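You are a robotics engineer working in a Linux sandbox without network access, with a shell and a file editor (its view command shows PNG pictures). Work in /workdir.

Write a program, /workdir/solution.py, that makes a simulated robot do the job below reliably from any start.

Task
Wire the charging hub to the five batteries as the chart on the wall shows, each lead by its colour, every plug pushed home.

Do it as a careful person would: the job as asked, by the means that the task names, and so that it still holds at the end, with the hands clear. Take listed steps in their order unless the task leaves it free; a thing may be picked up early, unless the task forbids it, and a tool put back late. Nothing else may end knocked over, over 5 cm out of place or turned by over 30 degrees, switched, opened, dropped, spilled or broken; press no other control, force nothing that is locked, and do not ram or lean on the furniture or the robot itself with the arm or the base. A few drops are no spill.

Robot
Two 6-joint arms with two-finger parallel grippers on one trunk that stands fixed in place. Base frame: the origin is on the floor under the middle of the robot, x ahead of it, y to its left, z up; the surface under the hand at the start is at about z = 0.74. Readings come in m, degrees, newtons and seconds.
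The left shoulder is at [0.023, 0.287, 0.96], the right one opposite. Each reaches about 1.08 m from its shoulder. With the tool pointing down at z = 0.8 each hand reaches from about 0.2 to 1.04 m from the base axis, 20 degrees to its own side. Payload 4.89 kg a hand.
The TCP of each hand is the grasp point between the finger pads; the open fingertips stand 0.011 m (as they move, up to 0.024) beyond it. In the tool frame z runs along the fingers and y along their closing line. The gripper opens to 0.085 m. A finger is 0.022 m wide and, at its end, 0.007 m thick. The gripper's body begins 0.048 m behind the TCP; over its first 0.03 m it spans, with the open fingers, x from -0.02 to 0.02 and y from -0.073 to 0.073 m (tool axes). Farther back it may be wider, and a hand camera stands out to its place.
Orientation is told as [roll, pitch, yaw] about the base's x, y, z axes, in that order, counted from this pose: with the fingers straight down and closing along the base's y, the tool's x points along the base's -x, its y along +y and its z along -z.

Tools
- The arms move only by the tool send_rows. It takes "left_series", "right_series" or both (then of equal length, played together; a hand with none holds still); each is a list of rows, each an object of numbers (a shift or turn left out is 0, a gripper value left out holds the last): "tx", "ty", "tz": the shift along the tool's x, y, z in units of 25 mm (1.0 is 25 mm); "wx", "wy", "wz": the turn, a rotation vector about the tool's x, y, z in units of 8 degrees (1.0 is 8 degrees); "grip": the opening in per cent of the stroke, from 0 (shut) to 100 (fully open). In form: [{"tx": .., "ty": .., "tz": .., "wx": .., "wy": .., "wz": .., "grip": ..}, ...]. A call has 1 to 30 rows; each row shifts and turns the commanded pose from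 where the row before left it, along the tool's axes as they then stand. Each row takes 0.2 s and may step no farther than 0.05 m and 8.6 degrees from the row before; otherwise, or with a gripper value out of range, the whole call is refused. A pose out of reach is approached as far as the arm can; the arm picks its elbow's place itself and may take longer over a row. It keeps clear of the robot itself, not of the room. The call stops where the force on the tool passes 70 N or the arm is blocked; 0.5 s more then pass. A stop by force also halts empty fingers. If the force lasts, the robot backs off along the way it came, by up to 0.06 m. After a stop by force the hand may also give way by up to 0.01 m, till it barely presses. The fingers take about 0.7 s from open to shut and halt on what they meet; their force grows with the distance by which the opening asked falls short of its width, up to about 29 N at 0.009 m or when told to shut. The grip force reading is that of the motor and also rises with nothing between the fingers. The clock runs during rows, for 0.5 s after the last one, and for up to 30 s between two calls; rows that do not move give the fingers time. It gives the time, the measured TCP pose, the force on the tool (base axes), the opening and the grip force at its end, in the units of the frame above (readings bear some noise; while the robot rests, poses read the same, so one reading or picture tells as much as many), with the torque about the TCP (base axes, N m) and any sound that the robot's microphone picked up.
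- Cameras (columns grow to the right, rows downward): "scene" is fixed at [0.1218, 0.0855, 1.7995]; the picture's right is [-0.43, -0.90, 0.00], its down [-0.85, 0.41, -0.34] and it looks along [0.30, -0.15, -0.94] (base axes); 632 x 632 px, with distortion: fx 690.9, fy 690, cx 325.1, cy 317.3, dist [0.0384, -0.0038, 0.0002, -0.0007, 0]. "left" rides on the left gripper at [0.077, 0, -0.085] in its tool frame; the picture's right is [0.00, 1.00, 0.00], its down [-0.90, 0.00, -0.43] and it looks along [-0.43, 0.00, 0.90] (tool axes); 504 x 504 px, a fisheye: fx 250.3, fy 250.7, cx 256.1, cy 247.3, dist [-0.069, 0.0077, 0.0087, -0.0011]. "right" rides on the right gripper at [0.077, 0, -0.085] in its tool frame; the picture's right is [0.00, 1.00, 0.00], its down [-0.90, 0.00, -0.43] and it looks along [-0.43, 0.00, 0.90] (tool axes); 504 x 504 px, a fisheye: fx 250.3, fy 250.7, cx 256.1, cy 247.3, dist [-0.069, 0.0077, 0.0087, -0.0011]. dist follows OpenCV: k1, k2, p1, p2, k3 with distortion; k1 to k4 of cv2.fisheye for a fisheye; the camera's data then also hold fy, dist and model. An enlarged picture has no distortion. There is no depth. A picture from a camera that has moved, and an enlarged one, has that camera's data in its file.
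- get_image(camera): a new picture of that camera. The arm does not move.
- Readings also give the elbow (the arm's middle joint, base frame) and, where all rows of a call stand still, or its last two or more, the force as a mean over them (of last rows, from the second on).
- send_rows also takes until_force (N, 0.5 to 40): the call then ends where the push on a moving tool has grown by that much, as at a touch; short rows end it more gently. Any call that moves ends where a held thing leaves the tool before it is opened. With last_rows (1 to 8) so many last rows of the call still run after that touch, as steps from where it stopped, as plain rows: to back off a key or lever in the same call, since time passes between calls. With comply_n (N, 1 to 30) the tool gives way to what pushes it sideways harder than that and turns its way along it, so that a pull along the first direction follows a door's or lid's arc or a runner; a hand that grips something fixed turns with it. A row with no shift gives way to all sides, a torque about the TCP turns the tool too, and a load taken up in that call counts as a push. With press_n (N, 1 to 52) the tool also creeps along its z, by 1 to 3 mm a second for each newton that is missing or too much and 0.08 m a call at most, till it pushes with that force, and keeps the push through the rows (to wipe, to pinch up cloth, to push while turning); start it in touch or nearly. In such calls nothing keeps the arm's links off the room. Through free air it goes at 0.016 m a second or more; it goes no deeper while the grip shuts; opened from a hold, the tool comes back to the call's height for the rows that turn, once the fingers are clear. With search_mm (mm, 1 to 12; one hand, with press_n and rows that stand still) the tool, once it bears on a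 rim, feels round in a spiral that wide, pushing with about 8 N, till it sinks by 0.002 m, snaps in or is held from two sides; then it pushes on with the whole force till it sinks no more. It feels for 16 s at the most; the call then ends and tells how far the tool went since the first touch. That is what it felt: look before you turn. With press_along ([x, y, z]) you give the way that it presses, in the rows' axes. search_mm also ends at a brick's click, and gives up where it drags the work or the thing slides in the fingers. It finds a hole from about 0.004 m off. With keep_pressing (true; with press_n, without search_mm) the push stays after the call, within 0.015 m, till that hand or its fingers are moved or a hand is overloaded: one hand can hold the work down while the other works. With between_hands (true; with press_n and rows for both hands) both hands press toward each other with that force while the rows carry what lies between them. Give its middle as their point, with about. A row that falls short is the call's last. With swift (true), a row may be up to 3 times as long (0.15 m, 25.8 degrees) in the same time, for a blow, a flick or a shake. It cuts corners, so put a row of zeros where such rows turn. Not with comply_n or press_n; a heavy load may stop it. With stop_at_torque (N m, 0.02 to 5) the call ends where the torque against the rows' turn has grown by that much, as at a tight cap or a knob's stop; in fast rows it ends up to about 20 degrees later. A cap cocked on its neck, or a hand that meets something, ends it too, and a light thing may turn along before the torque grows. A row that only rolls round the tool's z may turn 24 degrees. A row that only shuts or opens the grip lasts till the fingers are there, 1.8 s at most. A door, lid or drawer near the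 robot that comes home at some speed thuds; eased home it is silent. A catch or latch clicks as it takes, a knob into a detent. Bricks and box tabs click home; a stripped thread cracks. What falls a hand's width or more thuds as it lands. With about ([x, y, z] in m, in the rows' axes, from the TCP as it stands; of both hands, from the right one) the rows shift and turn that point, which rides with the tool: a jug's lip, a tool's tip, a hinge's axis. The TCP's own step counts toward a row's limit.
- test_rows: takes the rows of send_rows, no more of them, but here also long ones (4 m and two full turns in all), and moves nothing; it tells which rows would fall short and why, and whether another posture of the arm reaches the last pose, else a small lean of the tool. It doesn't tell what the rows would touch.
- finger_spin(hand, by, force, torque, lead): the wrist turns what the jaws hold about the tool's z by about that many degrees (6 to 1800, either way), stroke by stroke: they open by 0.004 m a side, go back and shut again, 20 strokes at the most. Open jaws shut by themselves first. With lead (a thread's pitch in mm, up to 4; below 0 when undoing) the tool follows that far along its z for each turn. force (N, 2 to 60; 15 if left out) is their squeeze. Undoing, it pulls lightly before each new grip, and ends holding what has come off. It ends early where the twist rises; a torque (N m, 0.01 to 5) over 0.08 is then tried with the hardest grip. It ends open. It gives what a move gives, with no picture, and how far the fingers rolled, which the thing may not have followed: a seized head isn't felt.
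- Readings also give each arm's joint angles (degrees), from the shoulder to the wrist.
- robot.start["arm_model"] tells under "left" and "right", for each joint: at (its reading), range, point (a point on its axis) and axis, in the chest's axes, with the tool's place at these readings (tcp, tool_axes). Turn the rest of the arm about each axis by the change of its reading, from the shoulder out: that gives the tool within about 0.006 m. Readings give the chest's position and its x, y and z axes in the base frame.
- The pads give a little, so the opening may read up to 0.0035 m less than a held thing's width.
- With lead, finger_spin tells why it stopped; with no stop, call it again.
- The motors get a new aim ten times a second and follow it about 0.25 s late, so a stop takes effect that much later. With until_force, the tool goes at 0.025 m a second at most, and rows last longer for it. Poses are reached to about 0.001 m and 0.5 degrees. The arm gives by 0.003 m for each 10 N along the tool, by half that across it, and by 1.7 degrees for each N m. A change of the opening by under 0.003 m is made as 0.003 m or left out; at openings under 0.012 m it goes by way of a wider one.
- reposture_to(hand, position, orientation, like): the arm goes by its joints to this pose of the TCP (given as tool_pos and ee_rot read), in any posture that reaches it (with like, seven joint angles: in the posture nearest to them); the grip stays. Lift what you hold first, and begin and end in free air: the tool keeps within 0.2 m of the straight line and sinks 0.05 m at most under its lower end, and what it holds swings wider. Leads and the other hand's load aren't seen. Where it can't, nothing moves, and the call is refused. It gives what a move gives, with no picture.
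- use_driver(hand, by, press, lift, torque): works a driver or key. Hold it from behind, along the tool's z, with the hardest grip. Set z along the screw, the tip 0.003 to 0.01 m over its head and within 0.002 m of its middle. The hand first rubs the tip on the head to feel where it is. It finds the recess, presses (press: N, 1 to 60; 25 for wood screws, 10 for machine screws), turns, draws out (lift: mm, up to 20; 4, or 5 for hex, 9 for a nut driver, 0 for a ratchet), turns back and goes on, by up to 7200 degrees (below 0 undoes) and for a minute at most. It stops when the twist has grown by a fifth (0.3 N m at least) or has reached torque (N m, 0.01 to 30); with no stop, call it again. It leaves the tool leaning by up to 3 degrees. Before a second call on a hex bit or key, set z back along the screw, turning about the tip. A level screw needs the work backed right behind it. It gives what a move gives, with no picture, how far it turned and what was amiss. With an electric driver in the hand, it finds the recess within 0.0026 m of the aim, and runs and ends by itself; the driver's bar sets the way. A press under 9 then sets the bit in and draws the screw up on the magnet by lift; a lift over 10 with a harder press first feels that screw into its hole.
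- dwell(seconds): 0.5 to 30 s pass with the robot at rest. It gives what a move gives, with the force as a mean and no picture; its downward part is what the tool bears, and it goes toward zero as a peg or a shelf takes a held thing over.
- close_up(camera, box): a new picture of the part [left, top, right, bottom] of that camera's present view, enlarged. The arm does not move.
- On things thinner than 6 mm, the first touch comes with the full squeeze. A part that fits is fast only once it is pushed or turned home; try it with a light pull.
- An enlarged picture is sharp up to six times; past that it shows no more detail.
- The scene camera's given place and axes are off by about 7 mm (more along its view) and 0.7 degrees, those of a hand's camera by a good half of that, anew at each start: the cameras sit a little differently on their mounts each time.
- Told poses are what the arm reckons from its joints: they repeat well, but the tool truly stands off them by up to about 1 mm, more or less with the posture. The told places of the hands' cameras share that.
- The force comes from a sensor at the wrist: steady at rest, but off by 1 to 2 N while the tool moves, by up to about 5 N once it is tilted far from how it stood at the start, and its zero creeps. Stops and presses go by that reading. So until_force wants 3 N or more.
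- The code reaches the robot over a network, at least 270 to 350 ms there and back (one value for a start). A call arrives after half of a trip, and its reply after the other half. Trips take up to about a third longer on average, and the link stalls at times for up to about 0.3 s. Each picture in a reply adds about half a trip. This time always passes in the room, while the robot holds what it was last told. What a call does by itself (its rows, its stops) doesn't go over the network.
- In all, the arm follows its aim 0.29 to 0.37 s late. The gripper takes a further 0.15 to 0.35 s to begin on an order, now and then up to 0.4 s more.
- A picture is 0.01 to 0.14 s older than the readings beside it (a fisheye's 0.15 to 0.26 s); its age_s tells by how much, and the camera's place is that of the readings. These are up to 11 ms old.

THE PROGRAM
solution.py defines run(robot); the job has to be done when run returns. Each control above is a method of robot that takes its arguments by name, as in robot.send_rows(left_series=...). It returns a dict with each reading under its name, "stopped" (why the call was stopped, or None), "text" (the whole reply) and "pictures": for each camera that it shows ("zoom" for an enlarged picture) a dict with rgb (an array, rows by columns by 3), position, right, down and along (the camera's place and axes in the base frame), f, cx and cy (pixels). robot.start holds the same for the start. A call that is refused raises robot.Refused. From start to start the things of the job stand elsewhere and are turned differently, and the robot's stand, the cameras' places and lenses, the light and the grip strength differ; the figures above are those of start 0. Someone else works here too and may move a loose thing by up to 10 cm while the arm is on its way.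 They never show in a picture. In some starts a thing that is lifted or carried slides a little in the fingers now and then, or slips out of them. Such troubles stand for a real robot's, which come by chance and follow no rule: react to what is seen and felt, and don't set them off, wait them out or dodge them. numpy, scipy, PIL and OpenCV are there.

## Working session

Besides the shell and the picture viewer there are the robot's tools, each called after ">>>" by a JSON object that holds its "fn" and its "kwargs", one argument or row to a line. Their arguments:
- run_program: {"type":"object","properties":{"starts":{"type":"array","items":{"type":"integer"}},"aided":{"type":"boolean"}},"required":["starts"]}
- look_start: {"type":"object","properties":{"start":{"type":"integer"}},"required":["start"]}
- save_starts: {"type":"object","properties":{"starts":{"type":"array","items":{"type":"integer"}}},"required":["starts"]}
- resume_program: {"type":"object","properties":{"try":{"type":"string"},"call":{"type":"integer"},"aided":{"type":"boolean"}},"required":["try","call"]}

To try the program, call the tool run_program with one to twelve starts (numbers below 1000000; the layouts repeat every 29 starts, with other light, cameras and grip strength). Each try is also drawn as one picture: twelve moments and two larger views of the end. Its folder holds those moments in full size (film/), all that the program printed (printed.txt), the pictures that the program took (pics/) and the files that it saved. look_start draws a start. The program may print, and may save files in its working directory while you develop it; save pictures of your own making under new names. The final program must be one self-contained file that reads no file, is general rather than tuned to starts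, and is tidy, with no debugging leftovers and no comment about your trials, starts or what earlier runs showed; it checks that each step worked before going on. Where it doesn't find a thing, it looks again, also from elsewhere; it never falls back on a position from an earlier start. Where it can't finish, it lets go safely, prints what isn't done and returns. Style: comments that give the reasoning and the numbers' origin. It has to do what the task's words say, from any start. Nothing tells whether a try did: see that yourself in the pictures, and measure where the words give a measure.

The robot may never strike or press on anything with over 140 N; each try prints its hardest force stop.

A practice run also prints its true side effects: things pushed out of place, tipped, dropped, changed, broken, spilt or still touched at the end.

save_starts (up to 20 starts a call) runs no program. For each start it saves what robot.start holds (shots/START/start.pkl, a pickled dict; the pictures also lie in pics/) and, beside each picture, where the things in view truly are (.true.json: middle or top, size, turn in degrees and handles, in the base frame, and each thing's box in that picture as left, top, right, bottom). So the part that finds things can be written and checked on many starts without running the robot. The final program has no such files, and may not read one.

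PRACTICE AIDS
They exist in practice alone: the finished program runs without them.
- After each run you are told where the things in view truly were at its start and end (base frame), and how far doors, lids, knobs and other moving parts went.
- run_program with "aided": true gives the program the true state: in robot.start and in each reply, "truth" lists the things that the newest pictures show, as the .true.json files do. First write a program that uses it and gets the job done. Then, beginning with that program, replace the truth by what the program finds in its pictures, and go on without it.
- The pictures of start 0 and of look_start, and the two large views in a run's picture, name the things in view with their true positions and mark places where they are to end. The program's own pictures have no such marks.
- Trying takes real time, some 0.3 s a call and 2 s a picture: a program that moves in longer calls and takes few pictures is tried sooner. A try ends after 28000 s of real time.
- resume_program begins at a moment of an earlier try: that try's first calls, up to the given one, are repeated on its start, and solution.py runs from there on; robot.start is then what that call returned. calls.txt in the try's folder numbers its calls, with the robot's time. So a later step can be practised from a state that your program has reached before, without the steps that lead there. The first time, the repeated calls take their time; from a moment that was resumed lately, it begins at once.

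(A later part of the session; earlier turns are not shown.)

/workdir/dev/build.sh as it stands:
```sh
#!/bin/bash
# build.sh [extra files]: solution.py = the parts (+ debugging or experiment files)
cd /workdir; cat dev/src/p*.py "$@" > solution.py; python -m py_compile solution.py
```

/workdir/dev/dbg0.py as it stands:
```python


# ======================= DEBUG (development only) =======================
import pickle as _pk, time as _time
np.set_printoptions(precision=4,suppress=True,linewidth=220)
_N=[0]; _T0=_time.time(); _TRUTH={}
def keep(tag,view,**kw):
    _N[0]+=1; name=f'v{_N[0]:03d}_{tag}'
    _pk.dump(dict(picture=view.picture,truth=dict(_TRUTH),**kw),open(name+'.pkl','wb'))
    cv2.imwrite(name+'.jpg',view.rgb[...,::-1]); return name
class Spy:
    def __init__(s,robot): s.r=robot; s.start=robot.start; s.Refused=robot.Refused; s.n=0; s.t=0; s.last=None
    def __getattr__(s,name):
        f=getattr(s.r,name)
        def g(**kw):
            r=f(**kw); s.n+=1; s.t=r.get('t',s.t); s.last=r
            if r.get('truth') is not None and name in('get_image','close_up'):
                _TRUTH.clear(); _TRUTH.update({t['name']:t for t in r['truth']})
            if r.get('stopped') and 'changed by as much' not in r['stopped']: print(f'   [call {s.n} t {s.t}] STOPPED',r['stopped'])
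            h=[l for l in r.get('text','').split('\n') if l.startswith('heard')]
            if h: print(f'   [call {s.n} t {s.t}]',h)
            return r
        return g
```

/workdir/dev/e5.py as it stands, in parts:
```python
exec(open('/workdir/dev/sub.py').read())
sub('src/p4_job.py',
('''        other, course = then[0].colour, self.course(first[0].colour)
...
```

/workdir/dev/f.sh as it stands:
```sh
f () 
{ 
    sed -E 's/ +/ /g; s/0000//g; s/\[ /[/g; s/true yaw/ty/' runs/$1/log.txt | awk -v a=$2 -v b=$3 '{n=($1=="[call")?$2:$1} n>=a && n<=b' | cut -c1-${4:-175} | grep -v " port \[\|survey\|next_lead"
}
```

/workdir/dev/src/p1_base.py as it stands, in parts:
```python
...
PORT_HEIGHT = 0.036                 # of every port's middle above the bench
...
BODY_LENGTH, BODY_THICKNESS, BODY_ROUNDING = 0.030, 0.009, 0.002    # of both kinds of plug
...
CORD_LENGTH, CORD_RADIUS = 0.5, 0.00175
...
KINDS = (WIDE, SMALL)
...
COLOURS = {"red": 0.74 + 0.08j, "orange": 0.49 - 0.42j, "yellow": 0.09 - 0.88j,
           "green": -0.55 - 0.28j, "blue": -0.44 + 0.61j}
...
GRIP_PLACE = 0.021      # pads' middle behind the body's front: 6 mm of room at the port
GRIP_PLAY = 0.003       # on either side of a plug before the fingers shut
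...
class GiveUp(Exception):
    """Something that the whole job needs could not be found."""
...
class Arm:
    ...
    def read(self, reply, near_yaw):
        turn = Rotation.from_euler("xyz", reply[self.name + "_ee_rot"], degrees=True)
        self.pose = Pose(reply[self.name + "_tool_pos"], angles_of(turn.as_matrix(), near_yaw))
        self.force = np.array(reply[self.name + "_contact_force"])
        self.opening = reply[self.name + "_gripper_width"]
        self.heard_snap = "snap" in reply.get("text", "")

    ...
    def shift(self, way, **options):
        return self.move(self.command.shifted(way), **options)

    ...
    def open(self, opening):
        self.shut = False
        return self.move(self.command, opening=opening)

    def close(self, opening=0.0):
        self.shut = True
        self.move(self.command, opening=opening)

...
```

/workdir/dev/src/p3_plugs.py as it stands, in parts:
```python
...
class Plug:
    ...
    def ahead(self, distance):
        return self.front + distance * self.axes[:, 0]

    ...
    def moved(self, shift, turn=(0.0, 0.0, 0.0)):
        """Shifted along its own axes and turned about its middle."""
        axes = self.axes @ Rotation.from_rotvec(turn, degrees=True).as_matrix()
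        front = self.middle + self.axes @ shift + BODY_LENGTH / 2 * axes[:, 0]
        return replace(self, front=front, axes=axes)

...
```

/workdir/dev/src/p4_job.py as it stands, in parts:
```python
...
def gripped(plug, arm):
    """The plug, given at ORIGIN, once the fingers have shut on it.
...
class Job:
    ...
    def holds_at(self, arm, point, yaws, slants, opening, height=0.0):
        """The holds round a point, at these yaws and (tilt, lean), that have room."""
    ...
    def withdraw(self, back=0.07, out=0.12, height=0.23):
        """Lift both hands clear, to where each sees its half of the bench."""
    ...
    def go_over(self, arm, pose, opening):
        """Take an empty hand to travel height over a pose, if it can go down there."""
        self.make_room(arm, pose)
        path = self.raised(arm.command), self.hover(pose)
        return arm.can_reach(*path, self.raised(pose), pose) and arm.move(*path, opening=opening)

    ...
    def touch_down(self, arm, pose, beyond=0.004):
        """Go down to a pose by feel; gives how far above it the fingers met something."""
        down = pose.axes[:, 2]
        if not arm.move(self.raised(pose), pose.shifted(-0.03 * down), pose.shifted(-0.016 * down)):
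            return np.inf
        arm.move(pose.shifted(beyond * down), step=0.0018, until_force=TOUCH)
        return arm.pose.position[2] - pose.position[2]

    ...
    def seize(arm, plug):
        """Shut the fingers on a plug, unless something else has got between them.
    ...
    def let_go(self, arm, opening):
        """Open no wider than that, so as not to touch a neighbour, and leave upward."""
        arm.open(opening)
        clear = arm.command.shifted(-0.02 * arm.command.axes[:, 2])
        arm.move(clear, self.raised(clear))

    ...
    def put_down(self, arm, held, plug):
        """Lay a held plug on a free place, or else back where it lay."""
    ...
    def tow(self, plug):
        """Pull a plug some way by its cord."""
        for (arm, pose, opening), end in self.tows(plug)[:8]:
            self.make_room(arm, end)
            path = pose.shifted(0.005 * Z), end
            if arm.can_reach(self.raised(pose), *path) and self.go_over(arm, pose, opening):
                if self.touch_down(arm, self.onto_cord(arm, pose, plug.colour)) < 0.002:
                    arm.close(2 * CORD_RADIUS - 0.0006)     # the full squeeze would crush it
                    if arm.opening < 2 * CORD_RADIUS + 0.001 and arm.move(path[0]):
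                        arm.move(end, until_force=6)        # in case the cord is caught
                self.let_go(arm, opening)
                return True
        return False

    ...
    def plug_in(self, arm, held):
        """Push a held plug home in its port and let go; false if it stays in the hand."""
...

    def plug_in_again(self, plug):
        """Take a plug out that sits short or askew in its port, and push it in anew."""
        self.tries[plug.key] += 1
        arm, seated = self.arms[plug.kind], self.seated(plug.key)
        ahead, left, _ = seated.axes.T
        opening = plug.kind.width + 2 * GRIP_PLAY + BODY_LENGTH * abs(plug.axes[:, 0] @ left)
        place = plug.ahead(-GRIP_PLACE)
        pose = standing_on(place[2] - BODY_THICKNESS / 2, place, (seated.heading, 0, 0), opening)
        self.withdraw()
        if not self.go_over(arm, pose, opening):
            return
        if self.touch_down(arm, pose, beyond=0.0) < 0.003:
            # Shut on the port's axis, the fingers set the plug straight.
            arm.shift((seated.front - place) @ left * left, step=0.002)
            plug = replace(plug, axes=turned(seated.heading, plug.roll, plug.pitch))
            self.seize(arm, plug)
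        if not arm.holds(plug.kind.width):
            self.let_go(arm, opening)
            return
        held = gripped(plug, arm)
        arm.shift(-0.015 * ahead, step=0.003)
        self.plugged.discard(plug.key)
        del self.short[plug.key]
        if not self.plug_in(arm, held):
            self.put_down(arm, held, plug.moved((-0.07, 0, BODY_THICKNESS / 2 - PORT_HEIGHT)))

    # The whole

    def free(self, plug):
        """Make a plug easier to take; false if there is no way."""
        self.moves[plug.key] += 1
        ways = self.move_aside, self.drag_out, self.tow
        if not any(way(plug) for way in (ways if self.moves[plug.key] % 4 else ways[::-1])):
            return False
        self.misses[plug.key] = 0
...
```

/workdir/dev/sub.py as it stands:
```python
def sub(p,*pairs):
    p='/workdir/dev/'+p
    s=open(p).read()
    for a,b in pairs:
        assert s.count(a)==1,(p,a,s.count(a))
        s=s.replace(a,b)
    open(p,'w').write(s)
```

```bash
cd /workdir; . dev/f.sh; f 039_start23 0 100 160 | grep -v "wide\|<blue\|<green\|<red\|<orange"; grep -c survey runs/039_start23/log.txt
```

```text
 8 514.6 hidden_plugs
 8 514.6 hidden_plugs -> ()
 8 514.6 inspect
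 20 520.5 fit v016_check_port <yellow small [424. -373.2 774.4] a[-10.8 3.7 -11.5]> 0.1400 moved [2.2 0.1 -3.8] err [-1. -4.9 -0.2] ty -28. tilt 94 (0.7680, 0.7
 20 520.5 fit v016_check_port <yellow small [422.9 -376.7 774.8] a[18.5 1.6 -4.2]> 0.0900 moved [1.8 3.8 -1.6] err [-2. -9.3 -0. ] ty -28. tilt 94 (0.7680, 0.78
 20 520.5 fit v016_check_port <yellow small [423.4 -368. 774.1] a[-28.7 -0.4 2.7]> 0.7000 moved [0.2 0.9 -0.5] err [-1.3 0.9 -1. ] ty -28. tilt 94 (0.7680, 0.78
 20 520.5 inspect -> False
 20 520.5 plug_in_again <yellow small [423.4 -368. 774.1] a[-28.7 -0.4 2.7]>
 25 541.1 touch_down -> -0.0003 right <[418.2 -365.2 793.3] [-0.6 0. 0. ]>
 [call 27 t 544.9] ['heard: pop']
 27 544.9 light -> 0.0127 asked 0.0130 force 0.1000
 28 546.6 close -> 0. 34.2000 z 29.1000
 30 550.0 plug_in_again -> None
 30 550.0 inspect
 42 553.9 fit v026_check_port <yellow small [421.2 -375.9 775.3] a[-0.6 0. -0. ]> 0. moved [0. 0. 0.] err [6.2 -2.9 30.3] ty -21. tilt 90 (0.7400, 0.7490)
 42 553.9 fit v026_check_port <yellow small [421.6 -379.6 775.3] a[13.4 0. 0. ]> 0. moved [0. 0. 0.] err [6.6 -7. 30.3] ty -21. tilt 90 (0.7400, 0.7490)
 42 553.9 fit v026_check_port <yellow small [421.7 -372.3 775.3] a[-14.6 0. -0. ]> 0. moved [0. 0. 0.] err [6.7 1.2 30.3] ty -21. tilt 90 (0.7400, 0.7490)
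 42 553.9 fit v026_check_port <yellow small [422.9 -383. 775.3] a[27.4 0. 0. ]> 0. moved [0. 0. 0.] err [8.1 -10.9 30.3] ty -21. tilt 90 (0.7400, 0.7490)
 42 553.9 fit v026_check_port <yellow small [423. -368.9 775.3] a[-28.6 0. -0. ]> 0. moved [0. 0. 0.] err [8.3 5.1 30.3] ty -21. tilt 90 (0.7400, 0.7490)
 42 553.9 inspect -> False
 45 566.8 pick_up (<yellow small [412.3 -373.8 746. ] a[-21. 0. -0.]>)
 48 571.9 loose v029_examine <yellow small [413.6 -372.4 744.4] a[-21.8 0.8 1.2]> 0.8700 err [-1.3 1.4 -0.6] ty -21. tilt 90 (0.7400, 0.7490)
 51 578.1 touch_down -> -0.0006 right <[406. -375. 767.1] [-21.8 13. 0. ]>
 52 579.6 light -> 0.0148 asked 0.0146 force 0.1000
 53 581.4 close -> 0.0136 42.5000 z 2.7000
 54 583.3 pick_up -> ((right, <yellow small [6. -0.1 -22.9] a[0.3 -6.1 1.1]>, <yellow small [413.6 -372.4 744.4] a[-21.8 0.8 1.2]>))
 54 583.3 plug_in right <yellow small [6. -0.1 -22.9] a[0.3 -6.1 1.1]>
 57 591.5 carry -> True <[401.1 -378. 798. ] [-0.9 6.1 -1.1]>
 58 591.5 fit v030_measure_hold <yellow small [407.6 -375.1 775.3] a[-0.7 1.5 -1.4]> 0.8000 moved [1. 1. -0.3] err [-1.4 0.9 0.3] ty -1. tilt 89 (0.7700, 0.7810
 59 593.8 True tip [-5.6 -0.2 0.5] [-0.9 4.2 0.4] F [1.1 -0.9 -0.8] 0.0136
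 60 595.0 True tip [-3.5 -0.4 -0.7] [-0.8 4.2 0.4] F [0.6 -0.3 -0.3] 0.0136
 61 598.0 12 False tip [3.1 0.4 -0.6] [-0.8 4.4 0.2] F [-0.4 0.2 -0.8] 0.0136
 [call 62 t 602.0] ['heard: snap']
 62 602.0 31 False tip [8. 0.4 -1.5] [-0.5 4.5 -0.3] F [-0.8 -0.7 -2.1] 0.0132
 64 605.2 plug_in -> True
 64 605.2 inspect
 76 609.7 fit v040_check_port <yellow small [425.3 -376.3 774.8] a[-1.2 1. 1.1]> 0.8300 moved [4.2 -0.5 -0.3] err [-1.7 0.7 -0.3] ty 0. tilt 92 (0.7700, 0.7810)
 76 609.7 inspect -> True
3
```

```bash
cd /workdir/dev; cat > /tmp/ed.py <<'E'
exec(open('/workdir/dev/sub.py').read())
s=open('src/p4_job.py').read()
a=s.index('    def plug_in_again'); b=s.index('    # The whole')
s=s[:a]+'''    def plug_in_again(self, plug):
        """Take a plug out that sits short or askew in its port, and push it in anew.

        Leaning back, the hand has room to turn with a plug that sits askew.
        """
        self.tries[plug.key] += 1
        self.plugged.discard(plug.key)      # so that it is no obstacle to the hand
        self.withdraw()
        arm, opening = self.arms[plug.kind], plug.kind.width + 2 * GRIP_PLAY
        place = plug.ahead(-GRIP_PLACE)
        holds = self.holds_at(arm, place, [plug.heading, 0.6 * plug.heading],
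                              [(0, lean) for lean in (0, 14, 27)], opening,
                              height=place[2] - BODY_THICKNESS / 2 - self.bench)
        hold = next((hold for hold in holds if self.go_over(*hold)), None)
        if hold and self.touch_down(arm, hold.pose, beyond=0.0) < 0.003:
            self.seize(arm, plug)
        if not arm.holds(plug.kind.width):
            self.let_go(arm, opening)
            self.plugged.add(plug.key)
            return
        held = gripped(plug, arm)
        arm.shift(-0.015 * plug.axes[:, 0], step=0.003)
        del self.short[plug.key]
        if not self.plug_in(arm, held):
            self.put_down(arm, held, plug.moved((-0.07, 0, BODY_THICKNESS / 2 - PORT_HEIGHT)))

'''+s[b:]
open('src/p4_job.py','w').write(s)
E
python /tmp/ed.py; cd ..; dev/mkresume.sh 034_start23 62 23 ""
```

```text
(no output)
```

>>> {"fn": "resume_program", "kwargs": {
  "try": "034_start23",
  "call": 284,
  "aided": true
}}

```text
start 23: the program ran to its end; ended at 582 s after 54 calls; force stops 0; side effects: none; picture: runs/040_start23/film.png
truly, at the start (base frame, m): red lead middle [0.413, -0.169, 0.742]; red wide plug middle [0.422, 0.105, 0.744], turned -2.0 degrees; red small plug middle [0.404, -0.442, 0.744], turned 178.0 degrees; blue lead middle [0.222, -0.16, 0.742]; blue wide plug middle [0.23, 0.114, 0.744], turned -3.0 degrees; blue small plug middle [0.215, -0.433, 0.744], turned 178.0 degrees; yellow lead middle [0.371, -0.038, 0.742]; yellow wide plug middle [0.392, 0.236, 0.744], turned -4.0 degrees; yellow small plug middle [0.35, -0.31, 0.744], turned 176.0 degrees; green lead middle [0.313, -0.196, 0.743]; green wide plug middle [0.247, 0.066, 0.745], turned 29.0 degrees; green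 small plug middle [0.337, -0.468, 0.744], turned -176.0 degrees; orange lead middle [0.291, -0.02, 0.742]; orange wide plug middle [0.324, 0.252, 0.744], turned -7.0 degrees; orange small plug middle [0.259, -0.291, 0.744], turned 173.0 degrees
truly, at the end (base frame, m): red lead middle [0.33, -0.067, 0.751]; red wide plug middle [0.426, 0.121, 0.776], turned -90.0 degrees; red small plug middle [0.425, -0.265, 0.776], turned -90.0 degrees; blue lead middle [0.293, -0.034, 0.755]; blue wide plug middle [0.427, 0.083, 0.776], turned -90.0 degrees; blue small plug middle [0.425, -0.153, 0.776], turned -90.0 degrees; yellow lead middle [0.34, -0.167, 0.754]; yellow wide plug middle [0.426, 0.045, 0.776], turned -90.0 degrees; yellow small plug middle [0.425, -0.377, 0.776], turned -90.0 degrees; green lead middle [0.299, -0.133, 0.755]; green wide plug middle [0.427, 0.007, 0.776], turned -90.0 degrees; green small plug middle [0.425, -0.209, 0.776], turned -90.0 degrees; orange lead middle [0.3, -0.171, 0.753]; orange wide plug middle [0.426, -0.031, 0.776], turned -90.0 degrees; orange small plug middle [0.425, -0.321, 0.776], turned -90.0 degrees
home 10 steps 1 drags 0 tows 0 putdowns 0 asides 0 snaps 1 pops 1 failedmoves 0 real 175
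```

```bash
cd /workdir; . dev/f.sh; f 040_start23 18 100 160 | grep -v "wide\|<blue\|<green\|<red\|<orange"
```

```text
 20 520.7 fit v016_check_port <yellow small [424.1 -373.1 774.4] a[-11.1 4.5 -12.6]> 0.1200 moved [2.3 0.2 -4.2] err [-0.8 -4.7 -0.2] ty -28. tilt 94 (0.7680, 0
 20 520.7 fit v016_check_port <yellow small [423.5 -376.5 775. ] a[16.9 0.2 -9.2]> 0.1100 moved [2.3 3.4 -2.7] err [-1.4 -9.1 0.3] ty -28. tilt 94 (0.7680, 0.78
 20 520.7 fit v016_check_port <yellow small [423.5 -367.7 774.3] a[-28.7 -0.4 2.7]> 0.7100 moved [0.1 1.2 -0.3] err [-1.3 1.2 -0.8] ty -28. tilt 94 (0.7680, 0.7
 20 520.7 inspect -> False
 20 520.7 plug_in_again <yellow small [423.5 -367.7 774.3] a[-28.7 -0.4 2.7]>
 25 541.1 touch_down -> -0.0002 right <[415.8 -364.1 795.4] [-17.2 0. 14. ]>
 26 542.9 light -> 0.0136 asked 0.0131 force 13.
 27 544.5 close -> 0.0132 36.1000 z 31.6000
 [call 28 t 546.5] ['heard: pop']
 28 546.5 plug_in right <yellow small [2.9 0. -22.7] a[-0. 0.1 -11.2]>
 31 553.6 carry -> True <[399.4 -375.7 795.3] [-0.6 -0.1 11.2]>
 32 553.6 fit v017_measure_hold <yellow small [406.1 -374.9 773.3] a[-1.2 -2.8 1.4]> 0.8600 moved [-0.4 1.1 -0.1] err [-0.9 1.2 -0.7] ty -1. tilt 91 (0.7690, 0.
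 33 555.6 True tip [-6. -0.1 -0.2] [-0.1 2.6 9.8] F [1. -0.3 -0.5] 0.0132
 34 556.8 True tip [-2.5 0.1 0.2] [-0.1 2.6 9.8] F [1.2 0. -0.8] 0.0132
 35 559.8 12 False tip [3.7 0.6 -0.2] [-0.1 2.7 9.5] F [0.6 -0.5 -1.1] 0.0132
 [call 36 t 563.7] ['heard: snap']
 36 563.7 31 False tip [7.6 0.4 -0.5] [-0.2 2.8 8.9] F [-3.7 -1.2 -0.2] 0.0132
 38 566.9 plug_in -> True
 38 566.9 plug_in_again -> None
 38 566.9 inspect
 50 571.2 fit v027_check_port <yellow small [425.9 -376.4 775. ] a[-0.4 1. 0.4]> 0.8300 moved [4.7 -0.4 -0.2] err [-1.1 0.6 -1. ] ty 0. tilt 90 (0.7710, 0.7810)
 50 571.2 inspect -> True
```

```bash
cd /workdir; cat > dev/e13.py <<'E'

_cnt=[0]
def _w(self,loose):
    if _cnt[0]>=4: raise GiveUp('experiment over')
    self.tow(loose[(3*_cnt[0])%len(loose)]); _cnt[0]+=1
Job.work_on=_w
Job.find_chart=lambda j:setattr(j,'chart',{(c,k):n for k in KINDS for n,c in enumerate(COLOURS)})
E
dev/build.sh dev/dbg0.py dev/dbg.py dev/e13.py
```

```text
(no output)
```

>>> {"fn": "run_program", "kwargs": {
  "starts": [6],
  "aided": true
}}

```text
start 6: the program ran to its end; ended at 130 s after 85 calls; force stops 0; side effects: none; picture: runs/041_start6/film.png
truly, at the start (base frame, m): red lead middle [0.499, -0.106, 0.742]; red wide plug middle [0.499, 0.168, 0.744], turned 0.0 degrees; red small plug middle [0.498, -0.38, 0.744], turned 180.0 degrees; blue lead middle [0.314, -0.269, 0.742]; blue wide plug middle [0.341, 0.001, 0.744], turned -13.0 degrees; blue small plug middle [0.323, -0.542, 0.744], turned -178.0 degrees; yellow lead middle [0.445, -0.149, 0.742]; yellow wide plug middle [0.459, 0.125, 0.744], turned -3.0 degrees; yellow small plug middle [0.431, -0.422, 0.744], turned 177.0 degrees; green lead middle [0.337, -0.179,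 0.744]; green wide plug middle [0.313, 0.085, 0.744], turned -15.0 degrees; green small plug middle [0.348, -0.446, 0.744], turned -177.0 degrees; orange lead middle [0.364, -0.072, 0.742]; orange wide plug middle [0.375, 0.202, 0.744], turned -2.0 degrees; orange small plug middle [0.353, -0.345, 0.744], turned 178.0 degrees
truly, at the end (base frame, m): red lead middle [0.499, -0.106, 0.742]; red wide plug middle [0.499, 0.168, 0.744], turned 0.0 degrees; red small plug middle [0.498, -0.38, 0.744], turned 180.0 degrees; blue lead middle [0.322, -0.263, 0.742]; blue wide plug middle [0.339, 0.003, 0.744], turned -7.0 degrees; blue small plug middle [0.301, -0.526, 0.744], turned 163.0 degrees; yellow lead middle [0.445, -0.149, 0.742]; yellow wide plug middle [0.459, 0.125, 0.744], turned -3.0 degrees; yellow small plug middle [0.431, -0.422, 0.744], turned 177.0 degrees; green lead middle [0.337, -0.207, 0.743]; green wide plug middle [0.3, 0.064, 0.744], turned 16.0 degrees; green small plug middle [0.351, -0.478, 0.744], turned 173.0 degrees; orange lead middle [0.362, -0.06, 0.742]; orange wide plug middle [0.375, 0.209, 0.744], turned -15.0 degrees; orange small plug middle [0.362, -0.327, 0.744], turned 163.0 degrees
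home 0 steps 0 drags 0 tows 4 putdowns 0 asides 0 snaps 0 pops 0 failedmoves 0 real 237
Stopped early: experiment over.
Not done: the red lead's wide plug is not home in its port.
Not done: the red lead's small plug is not home in its port.
Not done: the orange lead's wide plug is not home in its port.
Not done: the orange lead's small plug is not home in its port.
Not done: the yellow lead's wide plug is not home in its port.
Not done: the yellow lead's small plug is not home in its port.
Not done: the green lead's wide plug is not home in its port.
Not done: the green lead's small plug is not home in its port.
Not done: the blue lead's wide plug is not home in its port.
Not done: the blue lead's small plug is not home in its port.
```

```bash
cd /workdir; grep -E "survey|tow|close|touch|FORCE|FAIL" runs/041_start6/log.txt | cut -c1-230
```

```text
  28   26.0 survey v020 real 66 rW(-44,166,90) rS(-45,-382,-90) oW(-167,200,87) oS(-189,-347,-93) yW(-83,123,87) yS(-112,-423,-93) gW(-229,83,75) gS(-195,-448,-87) bW(-202,-1,78) bS(-220,-543,-87) 
  28   26.0 tow <red wide [497.9 166.5 746.3] a[90.  0.  0.]>
  34   40.6   touch_down -> -0.0006 left <[493.7  69.7 765.6] [-98.   6.   0.]>
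  35   42.3   close -> 0.0036 0.1000 z 0.7000
  39   49.1 tow -> True
  42   54.8 survey v023 real 108 rW(-43,166,87) rS(-45,-382,-90) oW(-167,200,87) oS(-189,-347,-93) yW(-82,123,84) yS(-112,-424,-93) gW(-229,83,75) gS(-195,-448,-87) bW(-202,-1,78) bS(-220,-543,-87) 
  42   54.8 tow <orange small [ 353.1 -346.7  746.3] a[-93.   0.  -0.]>
  49   69.5   touch_down -> 0.0004 right <[357.7 -82.5 764.3] [-93.   0.   0.]>
  50   70.8   close -> 0.0033 5.3000 z 0.3000
  54   77.8 tow -> True
  57   80.9 survey v026 real 158 rW(-44,167,90) rS(-44,-382,-87) oW(-167,205,78) oS(-182,-316,-108) yW(-83,124,87) yS(-111,-423,-93) gW(-230,91,78) gS(-194,-450,-90) bW(-233,4,90) bS(-220,-543,-90) 
  57   80.9 tow <green wide [311.6  91.4 746.3] a[78.  0.  0.]>
  63   92.7   touch_down -> -0.0003 left <[304.5  55.1 764.3] [-98.   0.   0.]>
  64   94.2   close -> 0.0033 2.1000 z -0.3000
  68  100.3 tow -> True
  71  103.4 survey v029 real 200 rW(-43,167,90) rS(-45,-382,-90) oW(-167,207,75) oS(-180,-328,-105) yW(-82,123,84) yS(-111,-423,-93) gW(-241,62,108) gS(-193,-481,-93) bW(-204,1,84) bS(-220,-543,-90) 
  71  103.4 tow <blue small [ 322.1 -543.4  746.3] a[-90.   0.  -0.]>
  77  115.2   touch_down -> 0.0001 right <[ 314.2 -411.   765.6] [-90.  -6.   0.]>
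  78  116.7   close -> 0.0027 0.1000 z 1.4000
  82  123.5 tow -> True
  85  129.0 survey v032 real 237 rW(-44,167,90) rS(-45,-382,-90) oW(-167,207,75) oS(-180,-328,-108) yW(-83,123,87) yS(-112,-423,-93) gW(-241,63,108) gS(-192,-480,-99) bW(-204,1,84) bS(-242,-528,-108) 
```

```bash
cd /workdir/dev; cat > /tmp/ed.py <<'E'
exec(open('/workdir/dev/sub.py').read())
sub('src/p4_job.py',
('''arm.close(2 * CORD_RADIUS - 0.0006)     # the full squeeze would crush it''','''arm.close(2 * CORD_RADIUS - 0.0013)     # firm, without crushing it'''))
E
python /tmp/ed.py; awk 'length>100{print FILENAME":"FNR": "$0}' src/*.py; cat src/p2_station.py
```

```text
src/p1_base.py:253:         elif not reply["stopped"] and np.linalg.norm(self.force) > max(3, 1000 * np.linalg.norm(miss)):
src/p1_base.py:267:             rows.append(dict(zip(("tx", "ty", "tz", "wx", "wy", "wz"), map(float, (*shift, *turn)))))
src/p1_base.py:361:              for back, radius in ((0.09, 0.045), (0.12, 0.045), (0.15, 0.05), (WRIST_DISTANCE, 0.09))
src/p3_plugs.py:80:     sleeve = np.vstack([SLEEVE_RADII[0] * ring - BODY_LENGTH * X, SLEEVE_RADII[1] * ring - tail * X])
src/p3_plugs.py:105:         halves = [colour_strengths(view.rectify(self.centre, -Y, -X, size, resolution), view.bench_chroma)
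src/p3_plugs.py:131:         return cv2.remap(picture, pixels.reshape(1, -1, 2), None, cv2.INTER_LINEAR).reshape(pixels.shape[:-1])
src/p3_plugs.py:135:         return self.views[0 if point[1] > self.centre[1] else -1].onto_plane(point, Z, self.centre[2])
src/p3_plugs.py:199:                    for place in self.trace_cord(plug) if not place.shows for forth in (-0.001, 0.001, 0.003)]
src/p3_plugs.py:240:         score, place, heading = max(map(fit, range(rough - 9, rough + 10, 3)), key=lambda item: item[0])
src/p3_plugs.py:243:         across = self.cut_out(self.strength[colour], front - half * axes[:, 0], heading, (0.016, 0.03))
src/p3_plugs.py:286:         return np.min(parts, axis=0) * self.view.pixel_size(plug.middle) + fatness, np.argmin(parts, axis=0)
src/p3_plugs.py:327:         plug = replace(rough, kind=kind).moved(np.zeros(3), (0, -pitch, 0)).moved(np.zeros(3), (roll, 0, 0))
src/p3_plugs.py:338:             outline.fit(resting(kind, roll, pitch), TUMBLED, lambda plug: (plug.lowest() - bench) / 0.001)
src/p4_job.py:161:             body = [self.top.shows_at(self.seated(key).ahead(-back)) for back in (0.008, 0.016, 0.024)]
src/p4_job.py:309:         for skew, along in ((0, 0), (0, -0.009), (0, 0.009), (25, 0), (-25, 0), (0, -0.016), (0, 0.016)):
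src/p4_job.py:310:             yaw, point = (plug.heading + skew + 180) % 360 - 180, plug.middle + along * plug.axes[:, 0]
src/p4_job.py:354:             port, own = (self.seated((colour, plug.kind)).front for colour in (first[0].colour, other))
src/p4_job.py:369:         best = min(permutations(leads), key=lambda order: sum(map(harms.get, combinations(order, 2))))
src/p4_job.py:646:                 spare = (pose.position - plug.middle)[0] + PAD_HALF_WIDTH + plug.kind.width / 2 - 0.005
src/p4_job.py:661:             if not cord.shows or self.top.cut_out(foreign, cord.point, cord.heading, (0.028, 0.032)).any():
src/p4_job.py:665:             hold = next(self.holds_at(arm, cord.point, [yaw], [(0, 0), (6, 0), (-6, 0)], 0.014), None)
src/p4_job.py:668:                 end = standing_on(self.bench + 0.004, cord.point + way, (yaw + turn, 0, 0), hold.opening)
src/p4_job.py:735:         for number, (aside, up) in enumerate(((0, 0), (0, 0), (0, -1.4), (0, 1.4), (1, 0), (-1, 0))):
src/p4_job.py:835:         plugs.sort(key=lambda plug: (bool(self.grips(plug, self.top)), not any(self.top.crowding(plug))))
# --- Hub, batteries and chart ------------------------------------------------
def spot_station(view, kind):
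    """The middle port's rough place, from the station's outline seen from above.

    Hub and batteries are both colder in colour than the bench; the hub is also
    darker, the batteries are lighter, with dark gaps between them.
    """
    length, depth, height = kind.box
    centre, resolution = np.array([0.55, 0.0, BENCH_GUESS + height]), 0.002
    top = view.rectify(centre, -Y, -X, (1.3, 0.5), resolution).astype(np.float32) + 4
    a, b = plane_grid((length + 0.04, depth + 0.04), resolution)
    inside = (abs(a) < length / 2) & (abs(b) < depth / 2)
    cells = abs((a + kind.pitch / 2) % kind.pitch - kind.pitch / 2) < depth / 2
    shade = np.where(inside, np.where(cells & (kind is SMALL), 0.5, -1.0), 0.0)
    pairs = ((np.log(top.mean(2)), shade), (np.log(top[..., 0] / top[..., 2]), -1.0 * inside))
    score, (right, down) = best_match(sum(
        cv2.matchTemplate(picture, cv2.GaussianBlur(pattern.astype(np.float32), (0, 0), 1.5),
                          cv2.TM_CCOEFF_NORMED) for picture, pattern in pairs) / 2)
    if score < 0.45:
        return None
    return (centre - (right * Y + down * X) * resolution
            - depth / 2 * X + (PORT_HEIGHT - height) * Z)


def port_scores(view, kind, centre, reach, resolution, margin=0.003):
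    """How well a port fits at each place of the face within reach of a point."""
    size = np.array(kind.frame) + 2 * margin
    a, b = plane_grid(size, resolution)
    pattern = np.full(a.shape, kind.shades[0], np.float32)
    for (width, height), shade in zip((kind.frame, kind.hole), kind.shades[1:]):
        cover = (((width / 2 - abs(a)) / resolution + 0.5).clip(0, 1)
                 * ((height / 2 - abs(b)) / resolution + 0.5).clip(0, 1))
        pattern += (cover * (shade - pattern)).astype(np.float32)
    blur = max(0.7 * view.pixel_size(centre), 0.00025) / resolution
    pattern = cv2.GaussianBlur(pattern, (0, 0), blur, sigmaY=1.4 * blur)
    face = view.rectify(centre, -Y, -Z, size + 2 * np.array(reach), resolution)
    return cv2.matchTemplate(face.astype(np.float32).mean(2), pattern, cv2.TM_CCOEFF_NORMED)


def find_port(view, kind, guess, reach, margin=0.003):
    """The port's middle on the plane of the guess, or None."""
    resolution = max(0.6 * view.pixel_size(guess), 0.0001)
    score, place = best_match(port_scores(view, kind, guess, (reach, reach), resolution, margin))
    if score < 0.7 or max(abs(place)) * resolution > reach - 0.0003:
        return None
    return guess - (place[0] * Y + place[1] * Z) * resolution


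def row_of_ports(kind, middle, yaw=0.0):
    """The five ports from left to right."""
    return middle + np.arange(2, -3, -1)[:, None] * kind.pitch * turned(yaw)[:, 1]


def find_port_row(view, kind, guess):
    """The middle port's place where five ports fit at once, or None.

    The guess may be more than a pitch off.  If it is off in depth as well, the
    row looks too long or too short on its plane, so several scales are tried.
    """
    resolution = 0.0004
    scores = port_scores(view, kind, guess, (2 * kind.pitch + 0.09, 0.025), resolution)
    scores = cv2.dilate(scores, np.ones((5, 7), np.uint8))
    best_score, middle = 0.55, None
    for scale in np.linspace(0.88, 1.12, 25):
        pitch = round(scale * kind.pitch / resolution)
        span = scores.shape[1] - 4 * pitch
        score, (right, down) = best_match(
            np.min([scores[:, i * pitch:i * pitch + span] for i in range(5)], axis=0))
        if score > best_score:
            seen = guess - (right * Y + down * Z) * resolution
            best_score, middle = score, view.origin + (seen - view.origin) / scale
    return middle


def adjust_ports(views, kind, middle):
    """Ports and the camera's mount error that agree best with all views, or None."""
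    guess = np.concatenate([np.zeros(6), middle, [0.0]])    # mount error, middle port, yaw
    sightings = []

    def misfit(values):
        ports = row_of_ports(kind, values[6:9], values[9])
        parts = [values[:3] / 0.004, values[3:6] / 0.007]   # the mount's stated error
        for view, numbers, pixels in sightings:
            error = View(view.picture, values[:6]).project(ports[numbers]) - pixels
            parts.append(error.ravel() * view.pixel_size(middle) / 0.00015)
        return np.concatenate(parts)

    for reach in (0.014, 0.003):    # the second pass looks where the first one points
        sightings.clear()
        for view in views:
            view = View(view.picture, guess[:6])
            found = {number: find_port(view, kind, port, reach)
                     for number, port in enumerate(row_of_ports(kind, guess[6:9], guess[9]))}
            numbers = [number for number, port in found.items() if port is not None]
            if numbers:
                sightings.append((view, numbers, view.project([found[n] for n in numbers])))
        if len(sightings) < 4 or len({n for _, numbers, _ in sightings for n in numbers}) < 5:
            return None
        fit = least_squares(misfit, guess, x_scale=[0.001] * 9 + [0.1], loss="soft_l1")
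        guess = fit.x
    if np.percentile(abs(fit.fun), 75) > 4:     # 0.6 mm
        return None
    return row_of_ports(kind, guess[6:9], guess[9]), guess[:6]


def read_chart(view, centre):
    """{(colour, kind): port number} as drawn on the wall; empty if it isn't clear.

    Each colour's line ends in a plug symbol under a hub port at the top and in
    one over a battery at the bottom.  Both rows run from left to right, as the
    labels on hub and batteries do, so a symbol's rank in its row is its port.
    """
    resolution = 0.001
    wall = view.rectify(centre, -Y, -Z, (0.6, 0.26), resolution)
    ends = {kind: {} for kind in KINDS}
    for colour, strength in colour_strengths(wall, view.bench_chroma).items():
        # The symbols are 14 mm and more across; this removes lines and specks.
        solid = cv2.morphologyEx((strength > 0.6).astype(np.uint8), cv2.MORPH_OPEN,
                                 np.ones((10, 10), np.uint8))
        _, _, boxes, middles = cv2.connectedComponentsWithStats(solid)
        symbols = sorted((tuple(m[::-1]) for m, box in zip(middles[1:], boxes[1:])
                          if box[cv2.CC_STAT_AREA] < 900))
        if len(symbols) < 2:
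            return {}
        ends[WIDE][colour], ends[SMALL][colour] = symbols[0], symbols[-1]
    chart = {}
    for kind, symbols in ends.items():
        order = sorted(symbols, key=lambda colour: symbols[colour][1])
        heights, places = np.array([symbols[colour] for colour in order]).T
        gaps = np.diff(places)
        if np.ptp(heights) > 0.3 * gaps.mean() or np.ptp(gaps) > 0.3 * gaps.mean():
            return {}       # not five evenly spaced symbols on one line
        chart.update({(colour, kind): number for number, colour in enumerate(order)})
    return chart
```

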